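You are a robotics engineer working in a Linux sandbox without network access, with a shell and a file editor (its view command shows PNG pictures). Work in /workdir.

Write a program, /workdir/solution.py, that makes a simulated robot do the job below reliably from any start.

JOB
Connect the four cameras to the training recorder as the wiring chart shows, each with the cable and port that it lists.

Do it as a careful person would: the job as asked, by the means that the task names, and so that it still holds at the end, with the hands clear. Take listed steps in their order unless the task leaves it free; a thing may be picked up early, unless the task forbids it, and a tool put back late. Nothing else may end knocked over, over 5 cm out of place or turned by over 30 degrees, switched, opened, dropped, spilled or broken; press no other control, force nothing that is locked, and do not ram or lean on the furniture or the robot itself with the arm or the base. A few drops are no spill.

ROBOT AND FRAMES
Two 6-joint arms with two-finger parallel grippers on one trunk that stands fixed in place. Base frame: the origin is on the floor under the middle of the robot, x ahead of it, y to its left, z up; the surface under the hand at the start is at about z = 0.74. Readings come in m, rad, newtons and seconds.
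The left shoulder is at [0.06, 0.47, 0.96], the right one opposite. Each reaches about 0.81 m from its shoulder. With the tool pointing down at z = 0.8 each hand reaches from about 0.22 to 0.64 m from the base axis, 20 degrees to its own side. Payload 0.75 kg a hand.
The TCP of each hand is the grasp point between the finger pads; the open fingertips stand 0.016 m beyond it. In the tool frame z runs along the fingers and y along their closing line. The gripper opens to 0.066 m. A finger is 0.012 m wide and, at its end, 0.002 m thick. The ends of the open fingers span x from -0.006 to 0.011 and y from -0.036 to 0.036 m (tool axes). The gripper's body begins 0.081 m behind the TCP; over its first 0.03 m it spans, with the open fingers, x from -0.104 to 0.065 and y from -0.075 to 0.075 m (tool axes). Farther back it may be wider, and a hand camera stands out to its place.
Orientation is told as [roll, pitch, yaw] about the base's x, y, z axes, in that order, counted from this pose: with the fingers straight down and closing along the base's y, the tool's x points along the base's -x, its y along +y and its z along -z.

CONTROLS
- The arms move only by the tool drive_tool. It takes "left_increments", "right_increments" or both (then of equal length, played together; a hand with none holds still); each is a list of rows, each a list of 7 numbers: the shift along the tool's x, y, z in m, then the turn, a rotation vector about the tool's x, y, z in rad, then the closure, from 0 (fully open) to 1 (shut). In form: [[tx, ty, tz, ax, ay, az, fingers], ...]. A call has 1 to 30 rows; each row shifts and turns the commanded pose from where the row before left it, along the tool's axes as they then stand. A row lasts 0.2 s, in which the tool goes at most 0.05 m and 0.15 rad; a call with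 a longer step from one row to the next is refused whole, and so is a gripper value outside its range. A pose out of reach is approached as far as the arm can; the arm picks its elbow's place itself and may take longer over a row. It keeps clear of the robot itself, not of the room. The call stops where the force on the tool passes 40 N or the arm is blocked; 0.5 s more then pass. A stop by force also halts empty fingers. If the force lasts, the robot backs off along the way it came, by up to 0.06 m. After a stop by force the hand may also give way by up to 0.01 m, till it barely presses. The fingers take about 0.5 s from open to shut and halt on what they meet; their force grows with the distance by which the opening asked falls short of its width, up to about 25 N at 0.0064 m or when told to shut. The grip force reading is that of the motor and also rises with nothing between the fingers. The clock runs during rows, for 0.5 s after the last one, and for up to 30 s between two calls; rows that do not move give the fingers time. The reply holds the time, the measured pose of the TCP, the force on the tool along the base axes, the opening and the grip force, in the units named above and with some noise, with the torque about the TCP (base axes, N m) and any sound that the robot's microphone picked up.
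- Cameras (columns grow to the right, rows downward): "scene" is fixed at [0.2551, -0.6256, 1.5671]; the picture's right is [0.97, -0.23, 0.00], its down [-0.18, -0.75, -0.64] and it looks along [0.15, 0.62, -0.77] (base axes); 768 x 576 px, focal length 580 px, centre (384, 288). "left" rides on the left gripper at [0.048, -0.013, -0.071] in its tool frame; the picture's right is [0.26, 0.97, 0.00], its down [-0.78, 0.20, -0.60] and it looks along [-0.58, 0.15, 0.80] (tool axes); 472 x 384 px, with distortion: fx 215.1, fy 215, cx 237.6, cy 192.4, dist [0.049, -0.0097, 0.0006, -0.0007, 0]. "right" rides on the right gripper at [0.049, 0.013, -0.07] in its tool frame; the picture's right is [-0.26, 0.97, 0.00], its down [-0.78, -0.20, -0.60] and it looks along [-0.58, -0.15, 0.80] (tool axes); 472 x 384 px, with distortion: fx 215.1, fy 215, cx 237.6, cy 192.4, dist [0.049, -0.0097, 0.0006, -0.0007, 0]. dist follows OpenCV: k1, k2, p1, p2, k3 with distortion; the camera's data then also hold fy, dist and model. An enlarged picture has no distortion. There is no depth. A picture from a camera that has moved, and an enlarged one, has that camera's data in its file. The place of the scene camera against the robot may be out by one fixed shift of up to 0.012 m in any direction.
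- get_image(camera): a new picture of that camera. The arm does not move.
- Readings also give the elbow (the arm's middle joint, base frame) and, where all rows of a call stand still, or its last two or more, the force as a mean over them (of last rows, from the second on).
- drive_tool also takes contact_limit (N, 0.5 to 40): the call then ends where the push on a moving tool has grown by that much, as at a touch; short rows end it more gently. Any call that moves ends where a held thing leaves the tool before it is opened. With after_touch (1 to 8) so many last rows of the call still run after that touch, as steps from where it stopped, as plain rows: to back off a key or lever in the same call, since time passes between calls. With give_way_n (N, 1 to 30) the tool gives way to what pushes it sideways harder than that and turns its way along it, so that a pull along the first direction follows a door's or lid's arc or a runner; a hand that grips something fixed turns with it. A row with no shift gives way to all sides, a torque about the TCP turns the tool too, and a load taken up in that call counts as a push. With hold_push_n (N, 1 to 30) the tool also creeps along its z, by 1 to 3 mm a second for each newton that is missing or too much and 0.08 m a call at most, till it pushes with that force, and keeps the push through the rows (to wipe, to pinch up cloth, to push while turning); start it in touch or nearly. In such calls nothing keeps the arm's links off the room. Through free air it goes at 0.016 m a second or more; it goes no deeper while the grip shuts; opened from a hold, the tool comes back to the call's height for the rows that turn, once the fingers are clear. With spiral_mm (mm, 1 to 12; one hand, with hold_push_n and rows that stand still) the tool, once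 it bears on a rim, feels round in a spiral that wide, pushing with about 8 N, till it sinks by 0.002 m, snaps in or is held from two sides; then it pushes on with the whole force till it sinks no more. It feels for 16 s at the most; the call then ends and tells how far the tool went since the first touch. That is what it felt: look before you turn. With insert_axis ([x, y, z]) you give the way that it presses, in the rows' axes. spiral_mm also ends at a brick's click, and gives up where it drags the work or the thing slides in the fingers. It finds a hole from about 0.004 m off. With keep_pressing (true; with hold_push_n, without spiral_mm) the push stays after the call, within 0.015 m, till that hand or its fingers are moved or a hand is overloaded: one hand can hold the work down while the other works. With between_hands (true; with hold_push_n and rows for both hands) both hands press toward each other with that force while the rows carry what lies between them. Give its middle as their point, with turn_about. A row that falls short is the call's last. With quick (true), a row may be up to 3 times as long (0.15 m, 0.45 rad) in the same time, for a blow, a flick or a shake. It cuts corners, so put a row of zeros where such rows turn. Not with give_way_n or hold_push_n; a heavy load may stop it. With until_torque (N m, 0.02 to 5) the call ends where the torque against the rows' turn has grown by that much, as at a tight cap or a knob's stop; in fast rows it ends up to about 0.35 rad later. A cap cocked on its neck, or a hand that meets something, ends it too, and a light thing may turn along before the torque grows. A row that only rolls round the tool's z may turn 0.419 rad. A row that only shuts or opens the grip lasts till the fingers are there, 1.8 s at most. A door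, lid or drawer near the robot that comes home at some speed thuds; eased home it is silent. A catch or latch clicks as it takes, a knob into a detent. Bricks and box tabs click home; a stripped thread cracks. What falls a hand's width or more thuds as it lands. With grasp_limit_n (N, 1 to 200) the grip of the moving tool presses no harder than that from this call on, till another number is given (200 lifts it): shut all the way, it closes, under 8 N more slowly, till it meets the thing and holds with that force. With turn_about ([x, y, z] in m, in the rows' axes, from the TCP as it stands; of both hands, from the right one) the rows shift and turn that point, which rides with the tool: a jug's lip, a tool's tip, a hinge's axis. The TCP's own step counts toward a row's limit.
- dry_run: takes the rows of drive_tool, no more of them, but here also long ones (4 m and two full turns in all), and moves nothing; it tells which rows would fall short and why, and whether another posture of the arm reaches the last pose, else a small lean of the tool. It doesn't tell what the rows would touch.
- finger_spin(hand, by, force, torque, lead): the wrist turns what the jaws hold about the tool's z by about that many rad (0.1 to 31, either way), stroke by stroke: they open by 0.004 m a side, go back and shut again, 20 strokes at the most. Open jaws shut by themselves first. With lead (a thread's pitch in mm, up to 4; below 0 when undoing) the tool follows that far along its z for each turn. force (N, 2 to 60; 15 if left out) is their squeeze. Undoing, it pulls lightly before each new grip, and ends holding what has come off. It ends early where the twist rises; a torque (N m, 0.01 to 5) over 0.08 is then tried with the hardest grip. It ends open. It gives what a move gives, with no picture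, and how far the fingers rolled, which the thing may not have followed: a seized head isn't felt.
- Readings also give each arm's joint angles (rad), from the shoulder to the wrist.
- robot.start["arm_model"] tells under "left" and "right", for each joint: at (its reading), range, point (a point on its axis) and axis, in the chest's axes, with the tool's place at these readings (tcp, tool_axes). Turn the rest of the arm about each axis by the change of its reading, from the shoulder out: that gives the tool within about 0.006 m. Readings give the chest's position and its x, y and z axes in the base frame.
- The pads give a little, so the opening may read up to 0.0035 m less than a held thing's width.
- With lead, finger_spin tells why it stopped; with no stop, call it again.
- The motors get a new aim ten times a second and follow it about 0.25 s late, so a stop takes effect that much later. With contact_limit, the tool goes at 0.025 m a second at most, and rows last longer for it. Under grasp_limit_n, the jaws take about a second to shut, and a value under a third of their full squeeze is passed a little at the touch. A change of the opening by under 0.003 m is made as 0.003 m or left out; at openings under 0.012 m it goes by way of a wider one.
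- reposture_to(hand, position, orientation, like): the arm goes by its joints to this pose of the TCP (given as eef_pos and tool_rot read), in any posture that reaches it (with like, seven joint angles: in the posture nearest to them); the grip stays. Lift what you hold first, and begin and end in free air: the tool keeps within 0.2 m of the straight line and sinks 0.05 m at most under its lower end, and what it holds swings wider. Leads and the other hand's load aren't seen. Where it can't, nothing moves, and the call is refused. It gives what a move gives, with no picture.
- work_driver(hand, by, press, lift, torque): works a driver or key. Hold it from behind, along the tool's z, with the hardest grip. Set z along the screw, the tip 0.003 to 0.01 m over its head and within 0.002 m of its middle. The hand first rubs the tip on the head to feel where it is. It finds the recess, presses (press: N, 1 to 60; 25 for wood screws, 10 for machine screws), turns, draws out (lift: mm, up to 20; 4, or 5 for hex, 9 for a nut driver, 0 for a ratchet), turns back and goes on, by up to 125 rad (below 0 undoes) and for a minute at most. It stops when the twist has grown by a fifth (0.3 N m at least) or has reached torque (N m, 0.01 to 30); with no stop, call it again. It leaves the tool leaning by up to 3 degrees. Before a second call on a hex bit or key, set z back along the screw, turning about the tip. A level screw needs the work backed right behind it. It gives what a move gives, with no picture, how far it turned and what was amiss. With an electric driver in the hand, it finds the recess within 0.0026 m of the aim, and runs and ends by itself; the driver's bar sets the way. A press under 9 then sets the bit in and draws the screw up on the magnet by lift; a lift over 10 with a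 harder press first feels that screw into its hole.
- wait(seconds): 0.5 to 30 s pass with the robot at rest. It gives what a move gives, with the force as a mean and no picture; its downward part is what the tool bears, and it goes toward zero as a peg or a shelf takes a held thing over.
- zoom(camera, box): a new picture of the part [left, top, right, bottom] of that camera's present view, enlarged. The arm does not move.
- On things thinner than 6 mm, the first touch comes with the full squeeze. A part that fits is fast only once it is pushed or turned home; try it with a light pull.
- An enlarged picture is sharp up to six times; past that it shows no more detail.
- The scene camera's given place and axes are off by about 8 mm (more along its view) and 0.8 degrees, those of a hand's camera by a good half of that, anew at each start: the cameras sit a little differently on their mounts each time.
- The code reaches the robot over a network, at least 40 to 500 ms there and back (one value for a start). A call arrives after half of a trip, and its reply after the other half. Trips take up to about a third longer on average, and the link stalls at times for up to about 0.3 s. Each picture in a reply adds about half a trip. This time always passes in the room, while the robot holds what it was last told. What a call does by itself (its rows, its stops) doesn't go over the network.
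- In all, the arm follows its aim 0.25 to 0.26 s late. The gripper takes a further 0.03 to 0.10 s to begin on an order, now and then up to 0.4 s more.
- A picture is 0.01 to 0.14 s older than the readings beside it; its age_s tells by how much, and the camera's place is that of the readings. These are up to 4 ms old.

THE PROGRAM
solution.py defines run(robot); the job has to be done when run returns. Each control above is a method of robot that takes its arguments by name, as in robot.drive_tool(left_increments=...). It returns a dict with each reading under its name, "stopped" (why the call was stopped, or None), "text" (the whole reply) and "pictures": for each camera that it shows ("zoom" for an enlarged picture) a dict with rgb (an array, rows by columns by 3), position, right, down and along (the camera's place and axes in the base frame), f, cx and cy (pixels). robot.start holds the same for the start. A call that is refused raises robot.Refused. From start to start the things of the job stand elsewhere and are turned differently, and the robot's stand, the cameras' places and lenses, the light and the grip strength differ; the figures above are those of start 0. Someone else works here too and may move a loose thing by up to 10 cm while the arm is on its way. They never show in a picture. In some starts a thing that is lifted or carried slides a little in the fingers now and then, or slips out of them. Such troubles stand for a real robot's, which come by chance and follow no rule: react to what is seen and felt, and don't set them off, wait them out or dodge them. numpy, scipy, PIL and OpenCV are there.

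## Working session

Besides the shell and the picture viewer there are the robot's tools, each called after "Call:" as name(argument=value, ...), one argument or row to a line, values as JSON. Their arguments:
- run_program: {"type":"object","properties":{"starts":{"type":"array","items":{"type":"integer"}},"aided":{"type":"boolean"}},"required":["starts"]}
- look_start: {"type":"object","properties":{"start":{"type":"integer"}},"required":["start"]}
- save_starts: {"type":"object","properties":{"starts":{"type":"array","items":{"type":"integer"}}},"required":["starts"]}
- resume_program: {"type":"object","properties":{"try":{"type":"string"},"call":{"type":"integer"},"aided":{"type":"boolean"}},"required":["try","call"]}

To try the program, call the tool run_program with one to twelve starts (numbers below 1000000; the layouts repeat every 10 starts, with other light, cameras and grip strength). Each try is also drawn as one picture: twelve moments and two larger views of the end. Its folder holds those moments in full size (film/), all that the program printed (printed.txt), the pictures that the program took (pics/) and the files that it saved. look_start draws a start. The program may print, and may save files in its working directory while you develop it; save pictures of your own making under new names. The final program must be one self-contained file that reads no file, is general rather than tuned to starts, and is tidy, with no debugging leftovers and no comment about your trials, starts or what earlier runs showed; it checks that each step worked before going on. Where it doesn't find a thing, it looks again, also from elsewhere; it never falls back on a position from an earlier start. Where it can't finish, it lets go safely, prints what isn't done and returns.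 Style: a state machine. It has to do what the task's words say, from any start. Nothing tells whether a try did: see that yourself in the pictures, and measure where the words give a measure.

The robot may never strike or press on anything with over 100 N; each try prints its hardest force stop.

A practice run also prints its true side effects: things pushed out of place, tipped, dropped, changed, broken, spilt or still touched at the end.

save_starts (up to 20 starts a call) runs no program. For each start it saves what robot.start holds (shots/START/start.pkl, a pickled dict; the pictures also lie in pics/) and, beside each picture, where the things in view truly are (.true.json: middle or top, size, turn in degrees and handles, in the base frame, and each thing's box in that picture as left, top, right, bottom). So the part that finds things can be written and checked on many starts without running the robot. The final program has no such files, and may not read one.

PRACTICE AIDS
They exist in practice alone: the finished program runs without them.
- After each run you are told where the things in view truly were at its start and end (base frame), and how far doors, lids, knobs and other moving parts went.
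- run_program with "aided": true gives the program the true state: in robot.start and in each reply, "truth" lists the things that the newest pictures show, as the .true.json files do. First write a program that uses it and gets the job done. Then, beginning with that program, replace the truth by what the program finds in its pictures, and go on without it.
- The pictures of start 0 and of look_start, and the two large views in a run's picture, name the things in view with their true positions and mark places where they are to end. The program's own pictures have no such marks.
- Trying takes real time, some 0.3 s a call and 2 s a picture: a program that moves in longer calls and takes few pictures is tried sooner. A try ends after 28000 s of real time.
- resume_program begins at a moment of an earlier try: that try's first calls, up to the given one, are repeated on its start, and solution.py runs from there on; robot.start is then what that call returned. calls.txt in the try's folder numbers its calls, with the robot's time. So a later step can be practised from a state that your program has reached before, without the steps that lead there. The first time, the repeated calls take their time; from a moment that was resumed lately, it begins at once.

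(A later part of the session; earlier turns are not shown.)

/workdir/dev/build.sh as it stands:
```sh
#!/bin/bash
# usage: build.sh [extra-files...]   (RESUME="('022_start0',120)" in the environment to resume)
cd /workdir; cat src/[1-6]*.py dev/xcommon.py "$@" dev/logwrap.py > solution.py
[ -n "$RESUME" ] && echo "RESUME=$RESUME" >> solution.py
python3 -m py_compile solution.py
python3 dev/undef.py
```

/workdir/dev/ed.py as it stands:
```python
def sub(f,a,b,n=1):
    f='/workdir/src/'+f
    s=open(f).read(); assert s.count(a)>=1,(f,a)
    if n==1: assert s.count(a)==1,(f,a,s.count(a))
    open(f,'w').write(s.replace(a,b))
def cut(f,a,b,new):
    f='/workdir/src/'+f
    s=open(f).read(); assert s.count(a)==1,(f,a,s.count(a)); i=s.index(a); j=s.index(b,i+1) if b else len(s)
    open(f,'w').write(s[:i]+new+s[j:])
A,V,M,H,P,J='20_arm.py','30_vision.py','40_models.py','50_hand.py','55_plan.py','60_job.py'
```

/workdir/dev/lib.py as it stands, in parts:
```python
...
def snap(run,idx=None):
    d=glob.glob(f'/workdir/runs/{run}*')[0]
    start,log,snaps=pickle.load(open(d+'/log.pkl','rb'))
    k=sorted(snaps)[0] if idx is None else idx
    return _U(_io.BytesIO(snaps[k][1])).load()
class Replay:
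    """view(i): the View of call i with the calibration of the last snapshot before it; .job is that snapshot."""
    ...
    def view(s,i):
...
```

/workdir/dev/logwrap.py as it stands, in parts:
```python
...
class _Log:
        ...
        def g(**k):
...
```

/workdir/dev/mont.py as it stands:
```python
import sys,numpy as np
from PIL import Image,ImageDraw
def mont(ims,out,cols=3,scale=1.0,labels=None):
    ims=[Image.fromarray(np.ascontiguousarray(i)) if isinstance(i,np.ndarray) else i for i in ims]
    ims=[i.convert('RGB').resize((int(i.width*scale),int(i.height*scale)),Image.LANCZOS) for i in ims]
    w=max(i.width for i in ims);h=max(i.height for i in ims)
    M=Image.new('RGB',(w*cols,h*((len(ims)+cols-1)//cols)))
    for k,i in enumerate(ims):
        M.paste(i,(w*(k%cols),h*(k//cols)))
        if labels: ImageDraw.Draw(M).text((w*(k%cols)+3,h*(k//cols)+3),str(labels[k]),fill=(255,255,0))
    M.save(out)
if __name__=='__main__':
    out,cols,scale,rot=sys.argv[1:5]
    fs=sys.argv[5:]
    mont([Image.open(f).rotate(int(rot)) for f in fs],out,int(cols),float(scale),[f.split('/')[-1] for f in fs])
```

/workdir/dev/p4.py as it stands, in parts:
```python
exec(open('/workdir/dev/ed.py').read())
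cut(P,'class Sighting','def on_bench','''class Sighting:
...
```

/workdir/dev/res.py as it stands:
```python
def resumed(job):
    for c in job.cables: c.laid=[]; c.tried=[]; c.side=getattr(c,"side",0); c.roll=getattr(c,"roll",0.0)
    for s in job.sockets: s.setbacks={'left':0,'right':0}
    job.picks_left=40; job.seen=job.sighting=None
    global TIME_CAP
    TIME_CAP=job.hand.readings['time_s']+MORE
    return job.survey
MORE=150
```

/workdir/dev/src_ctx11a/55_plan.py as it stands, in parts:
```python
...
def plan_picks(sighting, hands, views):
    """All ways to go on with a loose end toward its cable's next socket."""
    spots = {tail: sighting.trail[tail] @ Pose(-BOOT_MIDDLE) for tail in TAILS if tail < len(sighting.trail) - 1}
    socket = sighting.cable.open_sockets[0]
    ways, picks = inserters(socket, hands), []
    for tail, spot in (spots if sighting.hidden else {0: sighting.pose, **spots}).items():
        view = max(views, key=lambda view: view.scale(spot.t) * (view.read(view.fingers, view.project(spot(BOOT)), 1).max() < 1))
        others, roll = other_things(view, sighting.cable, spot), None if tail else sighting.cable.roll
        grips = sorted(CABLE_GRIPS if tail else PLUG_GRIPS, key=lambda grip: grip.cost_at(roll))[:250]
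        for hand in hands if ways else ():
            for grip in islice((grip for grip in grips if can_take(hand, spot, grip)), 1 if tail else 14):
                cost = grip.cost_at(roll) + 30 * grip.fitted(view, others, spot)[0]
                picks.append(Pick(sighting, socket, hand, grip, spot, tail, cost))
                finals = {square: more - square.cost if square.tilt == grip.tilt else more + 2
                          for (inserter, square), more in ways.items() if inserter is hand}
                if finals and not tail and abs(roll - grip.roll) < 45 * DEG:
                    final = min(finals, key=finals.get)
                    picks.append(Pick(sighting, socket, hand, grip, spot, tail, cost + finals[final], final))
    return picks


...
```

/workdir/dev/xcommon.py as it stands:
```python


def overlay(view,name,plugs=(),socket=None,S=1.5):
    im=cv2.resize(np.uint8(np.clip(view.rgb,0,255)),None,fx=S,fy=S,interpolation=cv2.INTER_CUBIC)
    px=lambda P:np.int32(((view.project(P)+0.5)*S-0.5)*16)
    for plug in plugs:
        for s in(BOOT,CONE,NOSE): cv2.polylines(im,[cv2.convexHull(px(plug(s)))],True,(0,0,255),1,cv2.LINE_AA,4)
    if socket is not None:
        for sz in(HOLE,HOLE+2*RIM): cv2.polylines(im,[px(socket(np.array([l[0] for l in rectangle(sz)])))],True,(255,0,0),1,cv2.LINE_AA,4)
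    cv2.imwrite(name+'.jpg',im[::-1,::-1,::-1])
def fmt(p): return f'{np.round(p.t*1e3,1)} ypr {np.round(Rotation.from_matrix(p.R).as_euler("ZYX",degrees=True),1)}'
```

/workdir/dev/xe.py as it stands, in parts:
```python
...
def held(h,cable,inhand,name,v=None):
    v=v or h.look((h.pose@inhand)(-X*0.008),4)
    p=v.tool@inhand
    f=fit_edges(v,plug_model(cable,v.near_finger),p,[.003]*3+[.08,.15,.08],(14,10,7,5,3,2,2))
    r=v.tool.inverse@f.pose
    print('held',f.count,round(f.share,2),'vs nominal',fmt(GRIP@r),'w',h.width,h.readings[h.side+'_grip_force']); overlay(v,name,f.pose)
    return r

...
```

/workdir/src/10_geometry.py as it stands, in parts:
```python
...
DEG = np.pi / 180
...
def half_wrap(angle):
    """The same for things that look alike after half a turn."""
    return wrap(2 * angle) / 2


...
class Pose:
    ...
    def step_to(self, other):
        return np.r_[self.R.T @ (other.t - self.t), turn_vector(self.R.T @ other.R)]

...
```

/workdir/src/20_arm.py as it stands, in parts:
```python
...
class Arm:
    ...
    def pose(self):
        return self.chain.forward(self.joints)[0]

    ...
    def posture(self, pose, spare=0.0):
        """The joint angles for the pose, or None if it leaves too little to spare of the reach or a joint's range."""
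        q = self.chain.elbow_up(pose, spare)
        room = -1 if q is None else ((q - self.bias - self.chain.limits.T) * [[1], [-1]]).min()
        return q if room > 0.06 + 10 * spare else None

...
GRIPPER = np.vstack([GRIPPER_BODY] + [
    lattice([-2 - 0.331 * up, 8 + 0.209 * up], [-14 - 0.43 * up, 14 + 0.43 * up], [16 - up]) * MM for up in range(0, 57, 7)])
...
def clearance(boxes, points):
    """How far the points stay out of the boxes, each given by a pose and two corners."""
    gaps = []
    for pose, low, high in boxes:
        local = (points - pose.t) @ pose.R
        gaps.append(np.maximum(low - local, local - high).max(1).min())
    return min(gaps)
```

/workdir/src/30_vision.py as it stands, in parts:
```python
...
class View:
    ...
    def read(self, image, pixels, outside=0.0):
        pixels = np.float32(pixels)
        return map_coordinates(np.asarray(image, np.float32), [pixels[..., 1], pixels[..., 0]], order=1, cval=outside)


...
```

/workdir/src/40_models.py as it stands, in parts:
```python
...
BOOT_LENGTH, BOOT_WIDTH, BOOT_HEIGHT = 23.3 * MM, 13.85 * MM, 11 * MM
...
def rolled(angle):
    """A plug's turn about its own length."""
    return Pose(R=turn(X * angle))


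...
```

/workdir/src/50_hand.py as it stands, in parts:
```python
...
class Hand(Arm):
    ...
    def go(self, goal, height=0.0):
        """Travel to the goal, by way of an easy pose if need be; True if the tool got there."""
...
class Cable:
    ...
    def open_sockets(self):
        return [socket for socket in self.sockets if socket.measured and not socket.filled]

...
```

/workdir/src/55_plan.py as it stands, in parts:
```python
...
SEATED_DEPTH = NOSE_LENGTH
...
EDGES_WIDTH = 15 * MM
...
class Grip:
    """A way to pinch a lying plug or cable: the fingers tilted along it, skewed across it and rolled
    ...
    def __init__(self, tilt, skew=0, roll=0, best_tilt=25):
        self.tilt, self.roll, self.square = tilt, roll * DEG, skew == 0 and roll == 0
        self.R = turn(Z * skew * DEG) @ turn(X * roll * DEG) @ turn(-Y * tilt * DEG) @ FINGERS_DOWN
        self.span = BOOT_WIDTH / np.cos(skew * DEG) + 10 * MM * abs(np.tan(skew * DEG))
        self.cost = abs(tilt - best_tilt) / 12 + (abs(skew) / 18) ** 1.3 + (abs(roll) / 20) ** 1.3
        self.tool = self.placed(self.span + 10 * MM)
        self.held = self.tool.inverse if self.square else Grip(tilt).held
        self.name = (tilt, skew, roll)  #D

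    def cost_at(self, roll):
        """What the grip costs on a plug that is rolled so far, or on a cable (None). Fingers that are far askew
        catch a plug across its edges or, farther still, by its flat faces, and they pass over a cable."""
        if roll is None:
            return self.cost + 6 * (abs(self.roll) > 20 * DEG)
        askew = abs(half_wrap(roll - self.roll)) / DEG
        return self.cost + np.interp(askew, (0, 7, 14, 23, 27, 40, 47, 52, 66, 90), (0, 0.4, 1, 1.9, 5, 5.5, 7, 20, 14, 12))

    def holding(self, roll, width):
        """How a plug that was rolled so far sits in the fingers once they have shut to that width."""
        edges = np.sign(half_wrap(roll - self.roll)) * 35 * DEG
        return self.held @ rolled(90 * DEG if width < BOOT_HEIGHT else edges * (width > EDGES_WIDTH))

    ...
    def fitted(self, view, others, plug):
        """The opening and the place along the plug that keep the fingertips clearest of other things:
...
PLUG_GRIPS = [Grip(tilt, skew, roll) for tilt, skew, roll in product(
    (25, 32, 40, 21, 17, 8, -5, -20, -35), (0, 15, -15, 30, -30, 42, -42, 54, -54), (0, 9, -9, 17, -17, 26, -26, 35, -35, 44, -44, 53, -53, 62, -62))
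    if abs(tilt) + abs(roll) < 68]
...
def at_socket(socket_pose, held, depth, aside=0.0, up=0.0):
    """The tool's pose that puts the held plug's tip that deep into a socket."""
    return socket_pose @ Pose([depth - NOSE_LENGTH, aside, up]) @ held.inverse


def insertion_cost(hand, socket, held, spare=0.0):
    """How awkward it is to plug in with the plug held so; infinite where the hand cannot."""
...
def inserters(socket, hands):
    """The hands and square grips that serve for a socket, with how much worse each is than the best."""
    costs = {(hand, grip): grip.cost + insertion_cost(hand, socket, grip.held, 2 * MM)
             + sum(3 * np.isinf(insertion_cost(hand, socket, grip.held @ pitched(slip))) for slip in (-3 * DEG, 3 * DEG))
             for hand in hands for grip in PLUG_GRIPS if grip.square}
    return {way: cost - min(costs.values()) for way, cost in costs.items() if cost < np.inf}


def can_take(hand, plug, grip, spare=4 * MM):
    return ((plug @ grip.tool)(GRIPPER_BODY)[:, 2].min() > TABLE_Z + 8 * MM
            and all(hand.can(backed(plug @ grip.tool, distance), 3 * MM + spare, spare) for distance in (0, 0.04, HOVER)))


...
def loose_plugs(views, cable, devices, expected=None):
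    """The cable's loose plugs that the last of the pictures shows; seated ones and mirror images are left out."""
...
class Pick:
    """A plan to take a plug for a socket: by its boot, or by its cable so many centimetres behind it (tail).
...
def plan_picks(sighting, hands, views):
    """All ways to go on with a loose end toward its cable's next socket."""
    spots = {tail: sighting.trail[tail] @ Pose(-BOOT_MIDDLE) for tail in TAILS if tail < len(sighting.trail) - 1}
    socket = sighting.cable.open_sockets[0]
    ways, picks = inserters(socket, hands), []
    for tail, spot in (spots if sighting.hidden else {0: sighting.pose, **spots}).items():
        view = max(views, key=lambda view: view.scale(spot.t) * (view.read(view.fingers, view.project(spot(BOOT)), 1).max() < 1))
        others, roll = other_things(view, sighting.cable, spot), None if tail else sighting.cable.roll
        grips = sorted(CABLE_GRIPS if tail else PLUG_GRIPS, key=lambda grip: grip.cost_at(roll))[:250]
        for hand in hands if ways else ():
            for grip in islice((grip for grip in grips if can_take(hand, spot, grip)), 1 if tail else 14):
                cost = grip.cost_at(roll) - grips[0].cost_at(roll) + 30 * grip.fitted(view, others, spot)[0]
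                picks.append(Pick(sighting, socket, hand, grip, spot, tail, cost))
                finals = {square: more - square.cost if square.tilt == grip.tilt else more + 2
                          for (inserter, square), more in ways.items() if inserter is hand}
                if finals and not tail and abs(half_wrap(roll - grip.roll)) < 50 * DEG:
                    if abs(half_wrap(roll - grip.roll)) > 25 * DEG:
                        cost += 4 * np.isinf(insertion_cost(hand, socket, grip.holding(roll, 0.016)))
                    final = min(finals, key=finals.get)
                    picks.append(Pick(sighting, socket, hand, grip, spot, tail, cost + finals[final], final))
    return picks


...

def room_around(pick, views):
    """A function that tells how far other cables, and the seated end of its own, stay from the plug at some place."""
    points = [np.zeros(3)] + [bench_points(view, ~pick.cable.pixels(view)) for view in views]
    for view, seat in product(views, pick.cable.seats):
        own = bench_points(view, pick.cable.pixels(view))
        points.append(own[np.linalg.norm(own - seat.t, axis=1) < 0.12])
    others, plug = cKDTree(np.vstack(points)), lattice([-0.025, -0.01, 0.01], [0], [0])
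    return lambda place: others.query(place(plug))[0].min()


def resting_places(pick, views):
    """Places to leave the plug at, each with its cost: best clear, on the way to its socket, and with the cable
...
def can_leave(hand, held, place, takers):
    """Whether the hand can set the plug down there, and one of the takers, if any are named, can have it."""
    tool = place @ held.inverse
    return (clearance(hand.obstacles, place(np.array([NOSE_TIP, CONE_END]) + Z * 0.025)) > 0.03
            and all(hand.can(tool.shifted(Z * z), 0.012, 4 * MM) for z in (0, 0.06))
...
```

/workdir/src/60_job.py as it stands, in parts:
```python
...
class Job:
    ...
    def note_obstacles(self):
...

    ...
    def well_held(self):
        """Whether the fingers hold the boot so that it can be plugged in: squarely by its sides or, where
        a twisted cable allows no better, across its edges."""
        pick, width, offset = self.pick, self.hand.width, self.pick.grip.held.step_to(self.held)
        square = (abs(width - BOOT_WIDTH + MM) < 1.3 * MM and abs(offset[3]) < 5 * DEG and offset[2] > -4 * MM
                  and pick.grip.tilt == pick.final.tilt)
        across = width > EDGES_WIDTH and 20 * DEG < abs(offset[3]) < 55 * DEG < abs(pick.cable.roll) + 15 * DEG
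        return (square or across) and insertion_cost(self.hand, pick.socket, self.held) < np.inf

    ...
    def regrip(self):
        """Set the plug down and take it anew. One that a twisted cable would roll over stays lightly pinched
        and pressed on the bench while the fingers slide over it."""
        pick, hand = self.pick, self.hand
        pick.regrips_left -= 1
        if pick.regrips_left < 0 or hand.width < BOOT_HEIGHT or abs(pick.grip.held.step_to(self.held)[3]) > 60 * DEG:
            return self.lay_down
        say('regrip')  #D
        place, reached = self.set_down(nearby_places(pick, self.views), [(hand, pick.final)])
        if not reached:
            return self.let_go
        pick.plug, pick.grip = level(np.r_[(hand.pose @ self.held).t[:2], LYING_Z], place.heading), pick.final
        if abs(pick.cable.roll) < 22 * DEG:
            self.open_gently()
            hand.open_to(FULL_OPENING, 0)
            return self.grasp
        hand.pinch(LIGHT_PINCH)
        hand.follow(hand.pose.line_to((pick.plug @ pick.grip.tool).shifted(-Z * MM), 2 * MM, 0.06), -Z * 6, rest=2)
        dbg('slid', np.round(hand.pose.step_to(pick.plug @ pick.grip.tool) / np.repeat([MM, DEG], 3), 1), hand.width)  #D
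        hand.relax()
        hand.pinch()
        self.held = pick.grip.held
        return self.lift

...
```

View /tmp/m.png

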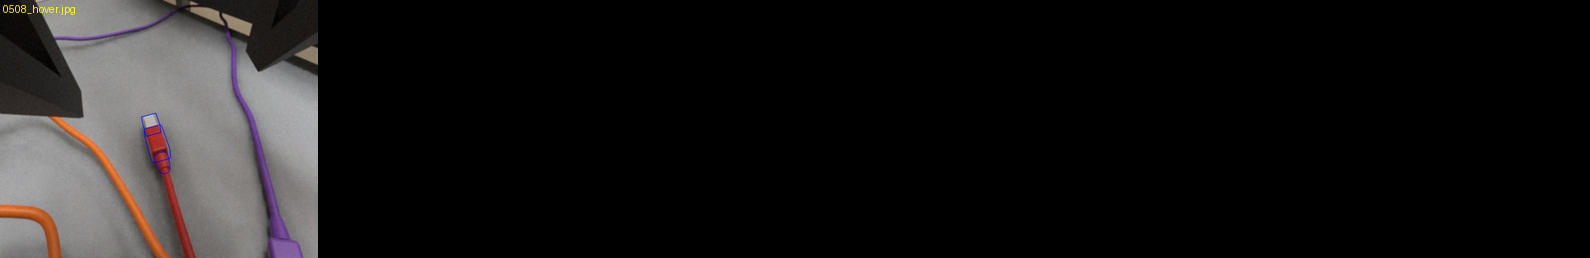

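```bash
cd /workdir; python3 - <<'EOF'
exec(open('/workdir/dev/ed.py').read())
sub(P,"cost = grip.cost_at(roll) + 30 * grip.fitted(view, others, spot)[0]","cost = grip.cost_at(roll) - grips[0].cost_at(roll) + 30 * grip.fitted(view, others, spot)[0]")
sub(P,"7, 20, 13, 10))","7, 20, 14, 12))")
EOF
RESUME="[('045_start133',502)]" dev/build.sh dev/res.py; cat dev/lib.py | head -60
```

```text
import pickle,glob,sys,os,json
import numpy as np,cv2
np.set_printoptions(precision=1,suppress=True,linewidth=220)
src=''.join(open(f).read() for f in sorted(glob.glob('/workdir/src/*.py')))
exec(compile(src,'src','exec'),globals())
exec(open('/workdir/dev/xcommon.py').read(),globals())
sys.path.insert(0,'/workdir/dev')
from mont import mont
def load(run):
    d=glob.glob(f'/workdir/runs/{run}*')[0]
    return pickle.load(open(d+"/log.pkl","rb"))[:2]
def pic(reply,cam='zoom'):
    p=dict(reply['pictures'][cam])
    if isinstance(p['rgb'],bytes): p['rgb']=cv2.imdecode(np.frombuffer(p['rgb'],np.uint8),1)
    return p
def views(run):
    """(index, side, View with fingers/tool) for each zoom of a run; calibrations are redone."""
    start,log=load(run); rd=dict(start)
    class Rb:
        def zoom(s,camera,box): return {'pictures':{'zoom':pic(s.e[3])}}
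    rb=Rb(); rb.start=start; H={s:Hand(rb,s,rd) for s in('left','right')}; done=set(); out=[]
    for i,e in enumerate(log):
        if e[1]: continue
        if e[0]=='zoom' and e[2]['camera']!='scene':
            rb.e=e; h=H[e[2]['camera']]
            if h.side not in done:
                if h.calibrate(): done.add(h.side)
            out.append((i+1,h.side,(lambda h=h,e=e,r=dict(rd),o=h.offset,w=h.white:_look(rb,h,e,r,o,w))))
        elif e[0]!='dry_run': rd.update(e[3])
    return out,H
def _look(rb,h,e,r,o,w):
    rb.e=e; h.readings=r; h.offset,h.white=o,w
    return h.look(np.array([.4,0,.75]),2)
dbg=say=shot=checkpoint=lambda *a,**k:None
import io as _io
class _U(pickle.Unpickler):
    def persistent_load(s,n): return globals()[n]
def snap(run,idx=None):
    d=glob.glob(f'/workdir/runs/{run}*')[0]
    start,log,snaps=pickle.load(open(d+'/log.pkl','rb'))
    k=sorted(snaps)[0] if idx is None else idx
    return _U(_io.BytesIO(snaps[k][1])).load()
class Replay:
    """view(i): the View of call i with the calibration of the last snapshot before it; .job is that snapshot."""
    def __init__(s,run):
        s.dir=glob.glob(f'/workdir/runs/{run}*')[0]
        s.start,s.log,s.snaps=pickle.load(open(s.dir+'/log.pkl','rb'))
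        s.lines=[(int(l[1:l.index(']')]),l[l.index(']')+1:].strip()) for l in open(s.dir+'/dbg.txt') if l.startswith('[')]
        s.base=s.lines[0][0] if s.lines[0][1].startswith('-- survey') or s.lines[0][1].startswith('-- inspect') else 0
    def zoom(s,camera,box): return {'pictures':{'zoom':pic(s.e[3])}}
    def view(s,i):
        k=max(k for k in s.snaps if k<=i); s.job=_U(_io.BytesIO(s.snaps[k][1])).load()
        for h in s.job.hands:
            if isinstance(h.offset,np.ndarray): h.offset=Pose(h.offset)
        rd=s.job.hand.readings
        for e in s.log[k-s.base:i-s.base]:
            if e[0]!='zoom': rd.update(e[3])
        s.e=s.log[i-1-s.base]; s.hand=[h for h in s.job.hands if h.side==s.e[2]['camera']][0]; s.hand.robot=s
        return s.hand.look(np.array([.4,0,.75]),2)
    def cable(s,i):
```

```bash
cd /workdir; cat > /tmp/t1.py <<'EOF'
exec(open('/workdir/dev/lib.py').read())
import time
R=Replay('047_start133'); v=R.view(508); job=R.job
cable=[c for c in job.cables if c.name=='red'][0]
s=loose_plugs([v],cable,job.devices)[0]
for roll in (87,75,-75,60,-60):
    cable.roll=roll*DEG; t=time.time()
    ps=sorted(plan_picks(s,job.hands,[v]),key=lambda p:p.cost)
    print(roll,round(time.time()-t,1),[(p.hand.side[0],p.grip.name,p.tail,p.final and p.final.tilt,round(p.cost,1)) for p in ps[:5]])
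sock=cable.open_sockets[0]
for h in job.hands:
  for tilt in (21,17,8,25):
    print(h.side,tilt,[round(insertion_cost(h,sock,Grip(tilt).held@rolled(r*DEG)),1) for r in (-45,-35,0,35,45)])
EOF
python3 /tmp/t1.py
```

```text
87 0.1 [('r', (25, 0, 0), 0, None, np.float64(138.2)), ('l', (17, -42, 44), 0, 40, np.float64(138.3)), ('r', (21, 0, 0), 0, None, np.float64(138.6)), ('l', (17, -42, 44), 0, None, np.float64(138.6)), ('r', (25, 0, -9), 0, None, np.float64(138.8))]
75 0.2 [('l', (21, -15, 35), 0, 21, np.float64(136.8)), ('l', (25, -15, 35), 0, None, np.float64(136.8)), ('r', (25, -15, 35), 0, None, np.float64(136.8)), ('l', (21, -15, 35), 0, None, np.float64(137.2)), ('r', (21, -15, 35), 0, None, np.float64(137.2))]
-75 0.1 [('r', (8, 0, 0), 1, None, np.float64(139.5)), ('r', (-5, -54, -53), 0, 32, np.float64(139.5)), ('l', (32, 42, -35), 0, None, np.float64(139.6)), ('r', (8, 0, 0), 3, None, np.float64(140.2)), ('l', (25, 54, -35), 0, None, np.float64(140.2))]
60 0.2 [('r', (25, -15, 35), 0, 25, np.float64(134.8)), ('l', (32, -15, 35), 0, 32, np.float64(135.4)), ('r', (21, -15, 35), 0, 21, np.float64(136.0)), ('l', (25, -15, 35), 0, 25, np.float64(136.1)), ('r', (17, -15, 35), 0, 32, np.float64(136.9))]
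-60 0.2 [('r', (17, 0, -26), 0, 32, np.float64(137.3)), ('r', (17, 0, -17), 0, 32, np.float64(137.5)), ('l', (32, 42, -35), 0, 32, np.float64(137.6)), ('r', (21, 0, -17), 0, None, np.float64(138.2)), ('r', (17, 0, -26), 0, None, np.float64(138.3))]
left 21 [inf, inf, np.float64(3.2), np.float64(1.9), inf]
left 17 [inf, inf, np.float64(4.0), np.float64(0.8), inf]
left 8 [inf, inf, inf, inf, inf]
left 25 [inf, inf, np.float64(2.4), inf, inf]
right 21 [inf, inf, np.float64(2.0), inf, inf]
right 17 [inf, np.float64(1.0), np.float64(2.8), inf, inf]
right 8 [inf, inf, np.float64(4.9), inf, inf]
right 25 [inf, inf, np.float64(1.2), inf, inf]
```

```bash
cd /workdir; sed -n 1,120p src/20_arm.py; cat >> /tmp/t1.py <<'EOF'
print()
for h in job.hands:
  for tilt in (40,32,25,21,17,8):
    row=[]
    for r in (-45,-35,35,45):
        held=Grip(tilt).held@rolled(r*DEG); o=''
        for d in (SEATED_DEPTH,-0.04):
            p=at_socket(sock.pose,held,d); o+=('q' if h.posture(p,0) is None else '-')+f'{clearance(h.obstacles,p(GRIPPER))*1e3:4.0f} '
        row.append(o)
    print(h.side,tilt,row)
EOF
python3 /tmp/t1.py | tail -12
```

```text
# ---------------------------------------------------------------- arms

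FULL_OPENING, FULL_SQUEEZE = 0.066, 200
JOINTS = [0, 1, 3, 4, 5, 6]
UPPER_ARM, UPPER_ARM_LEAN, FOREARM, WRIST_TO_TCP = 0.3059, 0.196, 0.3, 0.1997
LONGEST_REACH = 0.597
JOINT_STIFFNESS = np.array([172, 200, 270, 50, 100, 42])


class Chain:
    """Kinematics of one arm."""

    def __init__(self, model, chest):
        self.zero = np.array(model['at'])[JOINTS]
        self.limits = np.array(model['range'])[JOINTS]
        self.points = chest(np.array(model['point'])[JOINTS])
        self.axes = unit(np.array(model['axis'])[JOINTS] @ chest.R.T)
        self.tool = chest @ Pose(model['tcp'], orthonormal(np.array(model['tool_axes']).T))
        self.shoulder = self.points[1]

    def forward(self, q):
        """The tool's pose and its Jacobian."""
        R, t, axes, points = np.eye(3), np.zeros(3), [], []
        for axis, point, angle in zip(self.axes, self.points, q - self.zero):
            axes.append(R @ axis)
            points.append(R @ point + t)
            joint = turn(axis * angle)
            t, R = t + R @ (point - joint @ point), R @ joint
        tool = Pose(t, R) @ self.tool
        return tool, np.vstack([np.cross(axes, tool.t - np.array(points)).T, np.transpose(axes)])

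    def solve(self, pose, q):
        """The joint angles near q that give the pose, or None."""
        for _ in range(30):
            tool, J = self.forward(q)
            error = np.r_[pose.t - tool.t, turn_vector(pose.R @ tool.R.T)]
            if np.abs(error).max() < 1e-5:
                return q
            step = np.linalg.solve(J.T @ J + 1e-6 * np.eye(6), J.T @ error)
            q = q + step * min(1.0, 0.4 / np.abs(step).max())
        return None

    def elbow_up(self, pose, spare):
        """The joint angles for the pose, or None if it is out of easy reach or needs the wrist nearly straight."""
        x, y, z = pose(-Z * WRIST_TO_TCP) - self.shoulder
        length, azimuth, slope = np.linalg.norm([x, y, z]), np.arctan2(y, x), np.arctan2(np.hypot(x, y), z)
        if length > LONGEST_REACH - spare or np.hypot(x, y) < 0.12:
            return None
        upper = slope - np.arccos((UPPER_ARM ** 2 + length ** 2 - FOREARM ** 2) / (2 * UPPER_ARM * length))
        fore = slope + np.arccos((FOREARM ** 2 + length ** 2 - UPPER_ARM ** 2) / (2 * FOREARM * length))
        R, way = (turn(Z * azimuth) @ turn(Y * fore)).T @ pose.R, np.sign(self.axes[0, 2])
        q = np.array([way * azimuth, upper - UPPER_ARM_LEAN, fore - upper + UPPER_ARM_LEAN,
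                      way * np.arctan2(R[1, 2], R[0, 2]), np.arccos(np.clip(R[2, 2], -1, 1)),
                      way * np.arctan2(R[2, 1], -R[2, 0])])
        return q if q[4] > 0.08 and abs(q[3]) < 1.6 + 0.8 * q[4] else None

    def track(self, q, poses):
        """The joint angles from q on through the poses, or None."""
        path = [q]
        for pose in poses:
            path.append(self.solve(pose, path[-1]))
            if path[-1] is None:
                return None

    def swing(self, start, goal):
        """The tool's poses while all joints turn evenly from start to goal."""
        poses = [self.forward(q)[0] for q in np.linspace(start, goal, 7)]
        length, angle = 6 * np.max([a.distance(b) for a, b in zip(poses, poses[1:])], 0)
        count = int(max(length / 0.04, angle / 0.13, np.abs(goal - start).max() / 0.15)) + 1
        return [self.forward(q)[0] for q in np.linspace(start, goal, count + 1)[1:]]


class Arm:
    """One arm with its gripper. Its joints are soft and stick within a band around their aim,
    so a fine move leads each joint by the edge of that band, and by more where it has to push.
    The joints really stand at their readings plus bias; the aim is told in terms of the readings."""

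    def __init__(self, robot, side, readings):
        self.robot, self.side, self.readings = robot, side, readings
        self.sign = 1 if side == 'left' else -1
        chest = Pose(readings['chest position'], np.array(readings['chest axes']).T)
        self.chain = Chain(readings['arm_model'][side], chest)
        self.aim, self.bias = self.read_pose, np.zeros(6)
        self.closure = float(np.clip(1 - self.width / FULL_OPENING, 0, 1))
        self.upper_edge = np.array([3, 5, 7, 3, 0, 2]) * 1e-3
        self.shoulder_play = 0.074
        self.strain, self.heard = np.zeros(6), ''

    @property
    def read_pose(self):
        R = Rotation.from_euler('xyz', self.readings[self.side + '_tool_rot']).as_matrix()
        return Pose(self.readings[self.side + '_eef_pos'], R @ FINGERS_DOWN)

    def angles_for(self, read_pose):
        """The joints' readings that go with a pose near the present one."""
        rough = np.array(self.readings[self.side + '_joint angles'])[JOINTS]
        fine = self.chain.solve(read_pose, rough)
        return rough if fine is None else fine

    @property
    def joints(self):
        return self.angles_for(self.read_pose) + self.bias

    @property
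    def pose(self):
        return self.chain.forward(self.joints)[0]

    @property
    def width(self):
        return self.readings[self.side + '_width']

    @property
    def lead(self):
        """How far each joint's aim is ahead of the joint."""
        return self.angles_for(self.aim) - self.angles_for(self.read_pose)

    def posture(self, pose, spare=0.0):
        """The joint angles for the pose, or None if it leaves too little to spare of the reach or a joint's range."""
        q = self.chain.elbow_up(pose, spare)
left 40 ['q   8 q  43 ', 'q   8 q  43 ', 'q   8 q  28 ', 'q   5 q  28 ']
left 32 ['q   7 q  46 ', 'q   7 q  50 ', '-   7 q  25 ', 'q   5 q  25 ']
left 25 ['q   7 q  34 ', 'q   7 q  50 ', '-   7 q  21 ', 'q   5 q  21 ']
left 21 ['q   7 q  35 ', 'q   7 q  50 ', '-   7 -  18 ', 'q   5 q  18 ']
left 17 ['q   6 q  38 ', 'q   6 q  50 ', '-   5 -  15 ', '-   5 q  15 ']
left 8 ['q  -4 q  39 ', 'q  -3 q  45 ', '-  -3 -  13 ', '-  -8 -   6 ']
right 40 ['q   8 q  43 ', 'q   8 q  43 ', 'q   8 q  28 ', 'q   5 q  28 ']
right 32 ['q   7 q  46 ', 'q   7 q  50 ', 'q   7 q  25 ', 'q   5 q  25 ']
right 25 ['q   7 q  34 ', '-   7 q  50 ', 'q   7 q  21 ', 'q   5 q  21 ']
right 21 ['q   7 q  35 ', '-   7 q  50 ', 'q   7 q  18 ', 'q   5 q  18 ']
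right 17 ['-   6 q  38 ', '-   6 -  50 ', 'q   5 q  15 ', 'q   5 q  15 ']
right 8 ['-  -4 -  39 ', '-  -3 -  45 ', 'q  -3 q  13 ', 'q  -8 q   6 ']
```

```bash
cd /workdir; awk -F'[][]' '$2>=533 && $2<=566' runs/045_start133/dbg.txt | grep -v -E "survey" | cut -c1-170; echo; awk -F'[][]' '$2>=409 && $2<=470' runs/039_start124/dbg.txt | grep -v -E "survey" | cut -c1-170; grep -h "slid" runs/04[05]*/dbg.txt runs/039*/dbg.txt | cut -c1-100
```

```text
[533] hover [(0.7, 'roll', -45)]
[533] -- grasp t 946 cpu 83
[533] grasp the red cable's recorder port (21, 0, -26) [338.  -22.1 745.5] ypr [16.  0.  0.]
[535] lying 115 0.77 [334.5 -23.7 752.6] ypr [ 14.1  -4.8 -52.6]
[535] opening 0.01985 0.006 0.01953683
[537] lying 157 0.98 [334.9 -23.4 753.5] ypr [ 16.5 -11.2 -56.9]
[539] down [ 0.4 -0.   0.6  2.3  0.3 -0.8]
[541] -- lift t 958 cpu 83
[541] width 0.0164
[543] held 75 0.37 [ 5.1 -0.7  1.7] ypr [ -1.   -1.  -12.4] w 0.0164
[543] held 192 0.86 [ 6.3 -0.2  2. ] ypr [ -0.7  -8.9 -30.4] w 0.0164
[543] -- regrip t 959 cpu 84
[543] ## regrip
[543] ## lay down  [335.1  96.6 745.5] ypr [16.5  0.   0. ]
[547] slid [-2.9  2.7  2.3 -0.7 -0.2  0. ] 0.0175
[549] -- lift t 974 cpu 84
[549] width 0.0164
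[551] held 48 0.28 [-1.6 -1.3  6.2] ypr [-0.5 12.4 -4.1] w 0.0164
[551] held 67 0.32 [3.9 1.4 0.3] ypr [ 3.2  4.4 45.9] w 0.0164
[551] -- regrip t 976 cpu 85
[551] ## regrip
[551] ## lay down  [333.7  95.6 745.5] ypr [16.5  0.   0. ]
[555] slid [-0.7 -0.  -0.5 -0.   0.   0.1] 0.0172
[557] -- lift t 987 cpu 86
[557] width 0.0164
[559] held 41 0.24 [-1.5 -1.2  6.2] ypr [-0.4 12.6 -5.4] w 0.0164
[559] held 63 0.31 [1.9 0.2 3.1] ypr [  1.3   5.1 -33.8] w 0.0164
[559] -- regrip t 989 cpu 87
[559] -- lay_down t 989 cpu 87
[559] ## lay down  [350.  140.  745.5] ypr [30.  0.  0.]
[561] -- let_go t 994 cpu 87
[561] ## let go

[409] hover [(0, 'roll', -6)]
[409] -- grasp t 647 cpu 52
[409] grasp the orange cable's recorder port (25, 0, -9) [340.5  -0.1 745.5] ypr [44.  0.  0.]
[411] lying 130 1.0 [336.7   1.9 749. ] ypr [ 42.1  -1.7 -51.1]
[411] opening 0.025849999999999998 0 0.009338147
[413] lying 133 0.81 [337.    1.9 749.4] ypr [ 42.2  -2.2 -50.9]
[417] down [ 0.6  0.2 -0.4 -2.5  4.   3.9]
[419] -- lift t 660 cpu 52
[419] width 0.0163
[421] held 47 0.28 [-1.3 -0.6  0.1] ypr [-0.5  7.3  0.1] w 0.0163
[421] held 150 0.78 [-0.5  0.1  2.2] ypr [  0.2   0.9 -42.4] w 0.0163
[421] -- regrip t 662 cpu 53
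[421] ## regrip
[421] ## lay down  [367.   46.9 745.5] ypr [-2.8  0.   0. ]
[425] slid [-2.4 -3.1  1.1 -0.1 -0.7  0.9] 0.0173
[427] -- lift t 676 cpu 53
[427] width 0.0163
[429] held 42 0.26 [-1.8 -0.9  2. ] ypr [-0.6  7.8 -0.6] w 0.0163
[429] held 83 0.42 [ 1.2  0.9 -0.1] ypr [ 1.   3.4 41.8] w 0.0163
[429] -- regrip t 678 cpu 54
[429] ## regrip
[429] ## lay down  [367.6  47.4 745.5] ypr [-2.8  0.   0. ]
[433] slid [ 0.   0.4 -0.6  0.1  0.2  0.3] 0.0173
[435] -- lift t 688 cpu 54
[435] width 0.0163
[437] held 37 0.23 [-2.1 -0.9  2.6] ypr [-0.6  8.3  0.6] w 0.0163
[437] held 82 0.42 [1.  0.8 0.6] ypr [ 0.9  3.9 44.9] w 0.0163
[437] -- regrip t 689 cpu 55
[437] -- lay_down t 689 cpu 55
[437] ## lay down  [410.  120.  745.5] ypr [15.  0.  0.]
[439] -- let_go t 694 cpu 55
[439] ## let go
[447] -- approach t 705 cpu 56
[448] ## pick the orange cable's recorder port right (32, 15, -35) direct32 [0.4   0.126] 52 12.3
[450] hover [(0, 'roll', -59)]
[450] -- grasp t 713 cpu 57
[450] grasp the orange cable's recorder port (32, 30, -35) [406.3 131.1 745.5] ypr [52.  0.  0.]
[452] lying 101 0.95 [403.6 129.9 747.8] ypr [ 52.2  -0.3 -59.7]
[452] opening 0.03376610514844888 0 0.0
[454] lying 122 0.91 [403.  129.2 748.1] ypr [ 52.2  -0.2 -60.1]
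[458] down [ 0.9  1.6  0.2 -2.2  1.8 -4.2]
[460] -- lift t 725 cpu 57
[460] width 0.0129
[462] held 67 0.44 [ 3.2  0.2 -3.5] ypr [ 0.4 -1.8 -3.8] w 0.0129
[462] held 130 0.88 [ 3.7 -0.5 -5.5] ypr [-1.2  2.3 -1.9] w 0.0129
[462] -- regrip t 727 cpu 58
[462] ## regrip
[462] ## lay down  [403.  114.2 745.5] ypr [52.2  0.   0. ]
[466] slid [-1.   0.3 -1.8 -0.   0.2  0.1] 0.0138
[468] -- lift t 738 cpu 58
[468] width 0.0129
[470] held 117 0.87 [ 3.9 -0.   0.6] ypr [-0.1  0.7 -0. ] w 0.0129
[470] -- carry t 740 cpu 58
[445] slid [ 6.5  1.1 -3.5  0.6  0.8  0.2] 0.0137
[453] slid [ 4.9  1.7 -2.7  0.2  0.1  0.6] 0.0137
[547] slid [-2.9  2.7  2.3 -0.7 -0.2  0. ] 0.0175
[555] slid [-0.7 -0.  -0.5 -0.   0.   0.1] 0.0172
[453] slid [-0.8 -0.8 -0.5  0.2  0.1  0.1] 0.0137
[693] slid [-3.7 -0.7  2.1 -0.1 -1.3 -0.1] 0.0136
[857] slid [-2.4  0.5 -0.1  0.1 -0.4  0.2] 0.0138
[425] slid [-2.4 -3.1  1.1 -0.1 -0.7  0.9] 0.0173
[433] slid [ 0.   0.4 -0.6  0.1  0.2  0.3] 0.0173
[466] slid [-1.   0.3 -1.8 -0.   0.2  0.1] 0.0138
```

```bash
cd /workdir; sed -n 120,222p src/20_arm.py
```

```text
        q = self.chain.elbow_up(pose, spare)
        room = -1 if q is None else ((q - self.bias - self.chain.limits.T) * [[1], [-1]]).min()
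        return q if room > 0.06 + 10 * spare else None

    def lever(self, q):
        return max(0.25, abs(self.chain.forward(q)[1][2, 1]))

    def band(self, q):
        """The width of each joint's band; the shoulder's grows with the arm's weight on it."""
        return np.array([0.005, self.shoulder_play * self.lever(q), 0.011, 0.004, 0.005, 0.004])

    def aim_for(self, q):
        return self.chain.forward(q - self.bias + self.strain)[0]

    def drive(self, aims, rest=0, **options):
        """Pass through the aims, then rest for some rows; True if nothing stopped the arm."""
        aims = [pose for a, b in zip([self.aim] + aims, aims) for pose in a.line_to(b, 0.045, 0.14)]
        aims += (aims[-1:] or [self.aim]) * rest
        for first in range(0, len(aims), 30):
            rows = []
            for aim in aims[first:first + 30]:
                step = np.round(self.aim.step_to(aim), 4)
                rows.append([*map(float, step), self.closure])
                self.aim = self.aim.nudged(step)
            reply = self.robot.drive_tool(**{self.side + '_increments': rows}, **options)
            self.readings.update(reply)
            self.heard += reply.get('heard') or ''
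            if reply['stopped'] or 'out of reach' in reply['text'] or self.aim.distance(self.read_pose)[0] > 0.06:
                self.aim, self.strain = self.read_pose, np.zeros(6)
                return False
        return True

    def open_to(self, width, rest=3):
        self.closure = round(float(np.clip(1 - width / FULL_OPENING, 0, 1)), 3)
        self.drive([], rest)

    def pinch(self, force=FULL_SQUEEZE):
        self.closure = 1.0
        self.drive([], 5, grasp_limit_n=force)

    def relax(self):
        """Stop pushing: aim each joint at the middle of its band."""
        q, self.strain = self.joints, np.zeros(6)
        self.drive([self.aim_for(q + self.upper_edge - self.band(q) / 2)], 1)

    def follow(self, poses, force=np.zeros(3), at=np.zeros(3), rest=1):
        """Pass through the poses, pushing with a force at a point of the tool.
        Gives the joints' planned path, or None if the arm was stopped."""
        path, aims = self.chain.track(self.joints, poses), []
        if path is None:
            return None
        lead = np.clip(self.lead - self.strain, self.upper_edge - self.band(path[0]), self.upper_edge)
        tool, J = self.chain.forward(path[0])
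        self.strain = J.T @ np.r_[force, np.cross(tool.R @ at, force)] / JOINT_STIFFNESS
        for step, q in zip(np.diff(path, axis=0), path[1:]):
            before, lead = lead, np.where(np.abs(step) > 2e-4, self.upper_edge - (step < 0) * self.band(q), lead)
            if not aims and np.abs(lead - before).max() > 0.02:
                aims.append(self.aim_for(path[0] + lead))
            aims.append(self.aim_for(q + lead))
        return path if self.drive(aims, rest) else None

    def move(self, poses):
        """Follow the poses through free air, and learn from where the joints come to rest."""
        path = self.follow(poses)
        if path is not None:
            self.learn_band(path)
        return path is not None

    def glide(self, goal, stride=0.012):
        return self.move(self.pose.line_to(goal, stride, 0.08))

    def learn_band(self, path):
        """A joint that has surely moved one way at last rests at that edge of its band."""
        q, lead, steps = self.joints, self.lead, np.diff(path, axis=0)
        way, band = np.sign(steps[-1]), self.band(q)
        onward = np.cumprod(steps[::-1] * way > -2e-4, axis=0)
        run = (steps[::-1] * way * onward).sum(0)
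        sure = (run > 0.004 + band / 3) | (onward[-1] > 0) & (run > 1e-3) & ((q - path[0]) * way > 2e-3)
        edge = np.where(sure, lead + (way < 0) * band, np.clip(self.upper_edge, lead, lead + band))
        if sure[1] and way[1] < 0:
            self.shoulder_play = np.clip(self.shoulder_play - 0.6 * (edge - self.upper_edge)[1] / self.lever(q), 0.03, 0.13)
            edge[1] = self.upper_edge[1]
        self.upper_edge = np.clip(self.upper_edge + 0.75 * (edge - self.upper_edge), -0.05, 0.05)

    def place(self, goal, tolerance=1.2 * MM, tries=3):
        """Bring the tool's reading close to the goal; False if something stops it."""
        for _ in range(tries):
            if not self.glide(goal):
                return False
            length, angle = self.pose.distance(goal)
            if length < tolerance and angle < tolerance * 20:
                break
        return True


# ---------------------------------------------------------------- keeping clear

def lattice(xs, ys, zs):
    return np.stack(np.meshgrid(xs, ys, zs), -1).reshape(-1, 3)


GRIPPER_BODY = np.vstack([
    lattice([-30, 30], np.linspace(-75, 75, 7), [-75, -110]),
```

```bash
cd /workdir; cat > /tmp/t2.py <<'EOF'
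exec(open('/workdir/dev/lib.py').read())
for run in ('045_start130','045_start131','045_start132','045_start133','045_start134','045_start135'):
    job=snap(run); job.note_obstacles(); print(run, round(job.sockets[0].pose.t[0],2))
    for s in sorted(job.sockets,key=lambda s:-s.pose.t[1]):
        if s.framed: print('  ',s.name[4:10],round(s.pose.t[1],2),[(h.side[0],t,r) for h in job.hands for t in (25,21,17,8) for r in (-38,38) if insertion_cost(h,s,Grip(t).held@rolled(r*DEG))<np.inf])
EOF
python3 /tmp/t2.py
```

```text
045_start130 0.46
   green  0.01 [('l', 17, 38), ('r', 17, -38)]
   purple -0.02 [('l', 17, 38), ('r', 17, -38)]
   red ca -0.06 [('l', 25, 38), ('l', 21, 38), ('l', 17, 38)]
   orange -0.09 [('l', 25, 38), ('l', 21, 38), ('l', 17, 38), ('r', 25, 38)]
045_start131 0.46
   green  0.07 [('r', 25, -38), ('r', 21, -38), ('r', 17, -38)]
   purple 0.03 [('l', 17, 38), ('r', 17, -38)]
   red ca -0.0 [('l', 17, 38), ('r', 17, -38)]
   orange -0.04 [('l', 17, 38), ('r', 17, -38)]
045_start132 0.47
   green  0.06 [('l', 17, 38), ('r', 25, -38), ('r', 21, -38), ('r', 17, -38)]
   purple 0.02 [('l', 17, 38), ('r', 17, -38)]
   red ca -0.02 [('l', 17, 38), ('r', 17, -38)]
   orange -0.05 [('l', 21, 38), ('l', 17, 38), ('r', 17, -38)]
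045_start133 0.48
   green  0.06 [('l', 17, 38), ('r', 25, -38), ('r', 21, -38), ('r', 17, -38)]
   purple 0.03 [('l', 17, 38), ('r', 17, -38)]
   red ca -0.01 [('l', 17, 38), ('r', 17, -38)]
   orange -0.04 [('l', 21, 38), ('l', 17, 38), ('r', 17, -38)]
045_start134 0.47
   green  0.12 [('l', 25, -38), ('l', 21, -38), ('r', 25, -38), ('r', 21, -38), ('r', 17, -38)]
   purple 0.08 [('r', 25, -38), ('r', 21, -38), ('r', 17, -38)]
   red ca 0.04 [('l', 17, 38), ('r', 21, -38), ('r', 17, -38)]
   orange 0.01 [('l', 17, 38), ('r', 17, -38)]
045_start135 0.52
   green  0.06 [('l', 21, 38), ('l', 17, 38), ('r', 25, -38), ('r', 21, -38), ('r', 17, -38)]
   purple 0.03 [('l', 21, 38), ('l', 17, 38), ('r', 21, -38), ('r', 17, -38)]
   red ca -0.01 [('l', 21, 38), ('l', 17, 38), ('r', 21, -38), ('r', 17, -38)]
   orange -0.04 [('l', 25, 38), ('l', 21, 38), ('l', 17, 38), ('r', 21, -38), ('r', 17, -38)]
```

```bash
cd /workdir; cat > /tmp/e8.py <<'EOF'
exec(open('/workdir/dev/ed.py').read())
cut(P,'''                finals = {square: more''','''def room_around''','''                more, final = (np.inf, None) if tail else way_in(ways, hand, socket, grip, roll)
                if final:
                    picks.append(Pick(sighting, socket, hand, grip, spot, tail, cost + more, final))
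    return picks


def next_takers(pick, hands):
    """The hands that serve well for the pick's socket, with the grips in which they would take the plug.
    A twisted cable rolls its plug back the same way wherever that is laid."""
    ways, roll = inserters(pick.socket, hands), pick.cable.roll
    costs = {(hand, grip): grip.cost_at(roll) + way_in(ways, hand, pick.socket, grip, roll)[0]
             for hand in hands for grip in PLUG_GRIPS if not grip.skew and abs(grip.roll) < 50 * DEG}
    return sorted((way for way, cost in costs.items() if cost < min(costs.values()) + 1.2), key=costs.get)[:6]


''')
sub(P,'''def can_take(hand''','''def way_in(ways, hand, socket, grip, roll):
    """What more it costs one of the inserters to plug in from a grip on a plug that is rolled so far,
    and the square grip that it would like to have by then."""
    askew = abs(half_wrap(roll - grip.roll))
    finals = {square: more - square.cost if square.tilt == grip.tilt else more + 2
              for (inserter, square), more in ways.items() if inserter is hand}
    if not finals or askew > 50 * DEG:
        return np.inf, None
    final = min(finals, key=finals.get)
    if askew > 25 * DEG:
        return 7 * np.isinf(insertion_cost(hand, socket, grip.holding(roll, EDGES_WIDTH))), final
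    return finals[final], final


def can_take(hand''')
sub(P,"self.tilt, self.roll, self.square = tilt, roll * DEG, skew == 0 and roll == 0","self.tilt, self.skew, self.roll, self.square = tilt, skew, roll * DEG, skew == 0 and roll == 0")
sub(P,"* 35 * DEG\n        return self.held @ rolled(90 * DEG if width < BOOT_HEIGHT else edges * (width > EDGES_WIDTH))","* 38 * DEG\n        return self.held @ rolled(90 * DEG if width < BOOT_HEIGHT else edges * (width >= EDGES_WIDTH))")
sub(J,"across = width > EDGES_WIDTH and 20 * DEG < abs(offset[3]) < 55 * DEG < abs(pick.cable.roll) + 15 * DEG","across = width > EDGES_WIDTH and 20 * DEG < abs(offset[3]) < 55 * DEG and pick.cable.twisted")
sub(J,"if pick.regrips_left < 0 or hand.width < BOOT_HEIGHT or abs(pick.grip.held.step_to(self.held)[3]) > 60 * DEG:","if pick.regrips_left < 0 or hand.width < BOOT_HEIGHT or (hand.width > EDGES_WIDTH and pick.cable.twisted):")
sub(J,"if abs(pick.cable.roll) < 22 * DEG:","if not pick.cable.twisted:")
sub(H,'''    @property
    def seats(self):''','''    @property
    def twisted(self):
        """Whether its loose plug would roll over when let go."""
        return abs(self.roll) > 22 * DEG

    @property
    def seats(self):''')
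EOF
python3 /tmp/e8.py; cat > /tmp/t1.py <<'EOF'
exec(open('/workdir/dev/lib.py').read())
import time
R=Replay('047_start133'); v=R.view(508); job=R.job
cable=[c for c in job.cables if c.name=='red'][0]
s=loose_plugs([v],cable,job.devices)[0]
for roll in (87,75,-75,60,-60,30,5,0):
    cable.roll=roll*DEG; t=time.time()
    ps=sorted(plan_picks(s,job.hands,[v]),key=lambda p:p.cost)
    print(roll,round(time.time()-t,1),[(p.hand.side[0],p.grip.name,p.tail,p.final and p.final.tilt,round(float(p.cost),1)) for p in ps[:4]])
    T=next_takers(ps[0],job.hands); print('    ',[(h.side[0],g.name) for h,g in T],round(time.time()-t,1))
    job.pick=ps[0]; h=ps[0].hand
    pl=sorted(resting_places(ps[0],[v]),key=lambda x:x[0])
    for c,p in pl:
        if can_leave(h,ps[0].grip.held,p,T): print('     ',round(c,1),fmt(p),round(time.time()-t,1)); break
EOF
python3 /tmp/t1.py
```

```text
87 0.1 [('l', (17, -42, 44), 0, 40, 135.6), ('l', (17, -54, 44), 0, 40, 136.7), ('r', (25, 0, 0), 0, None, 138.2), ('r', (21, 0, 0), 0, None, 138.6)]
     [('l', (17, 0, 44))] 0.2
      14.2 [410.  -60.  745.5] ypr [-90.   0.   0.] 0.8
75 0.2 [('l', (17, -15, 35), 0, 40, 134.5), ('l', (17, -30, 35), 0, 40, 135.6), ('l', (17, -42, 35), 0, 40, 136.7), ('l', (25, -15, 35), 0, None, 136.8)]
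     [('l', (17, 0, 35)), ('l', (17, 0, 44))] 0.2
      12.3 [390.  -80.  745.5] ypr [-90.   0.   0.] 0.7
-75 0.1 [('r', (8, 0, 0), 1, None, 139.5), ('r', (-5, -54, -53), 0, 32, 139.5), ('l', (32, 42, -35), 0, None, 139.6), ('r', (17, 0, -26), 0, 32, 139.7)]
     [('r', (17, 0, -35)), ('r', (17, 0, -44))] 0.2
      4.5 [ 290.  -140.   745.5] ypr [-105.    0.    0.] 0.4
60 0.2 [('r', (25, -15, 35), 0, 25, 134.8), ('l', (17, 0, 26), 0, 40, 135.3), ('l', (32, -15, 35), 0, 32, 135.4), ('r', (21, -15, 35), 0, 21, 136.0)]
     [('r', (32, 0, 35)), ('r', (21, 0, 44)), ('r', (25, 0, 35)), ('r', (17, 0, 44)), ('l', (32, 0, 35))] 0.2
      6.0 [ 350.  -160.   745.5] ypr [-105.    0.    0.] 0.5
-60 0.2 [('r', (17, 0, -26), 0, 32, 135.3), ('r', (17, 0, -17), 0, 32, 135.5), ('r', (17, 15, -17), 0, 32, 136.3), ('r', (17, -15, -17), 0, 32, 136.3)]
     [('r', (32, 0, -35)), ('r', (21, 0, -44)), ('r', (25, 0, -35)), ('r', (17, 0, -44)), ('l', (32, 0, -35))] 0.2
      4.9 [ 330.  -140.   745.5] ypr [-60.   0.   0.] 0.5
30 0.1 [('l', (32, 0, 26), 0, 32, 133.4), ('r', (32, 15, 9), 0, 32, 133.4), ('l', (32, 0, 17), 0, 32, 133.5), ('r', (25, -15, 26), 0, 25, 133.7)]
     [('r', (32, 0, 26)), ('r', (32, 0, 17)), ('r', (32, 0, 9)), ('r', (25, 0, 26)), ('r', (40, 0, 26)), ('l', (40, 0, 26))] 0.2
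      2.4 [ 330.  -140.   745.5] ypr [-90.   0.   0.] 0.4
5 0.1 [('r', (25, 0, 0), 0, 25, 132.9), ('l', (40, 0, 0), 0, 40, 132.9), ('r', (32, 15, 0), 0, 32, 133.0), ('l', (40, 0, 9), 0, 40, 133.2)]
     [('r', (32, 0, 0)), ('r', (32, 0, 9)), ('r', (25, 0, 0)), ('r', (40, 0, 0)), ('l', (40, 0, 0)), ('r', (25, 0, 9))] 0.2
      2.4 [ 330.  -140.   745.5] ypr [-90.   0.   0.] 0.4
0 0.1 [('r', (25, 0, 0), 0, 25, 132.9), ('l', (40, 0, 0), 0, 40, 132.9), ('r', (32, 15, 0), 0, 32, 133.0), ('r', (25, 15, 0), 0, 25, 133.7)]
     [('r', (32, 0, 0)), ('r', (25, 0, 0)), ('r', (40, 0, 0)), ('l', (40, 0, 0)), ('r', (32, 0, 9)), ('r', (32, 0, -9))] 0.2
      2.4 [ 330.  -140.   745.5] ypr [-90.   0.   0.] 0.4
```

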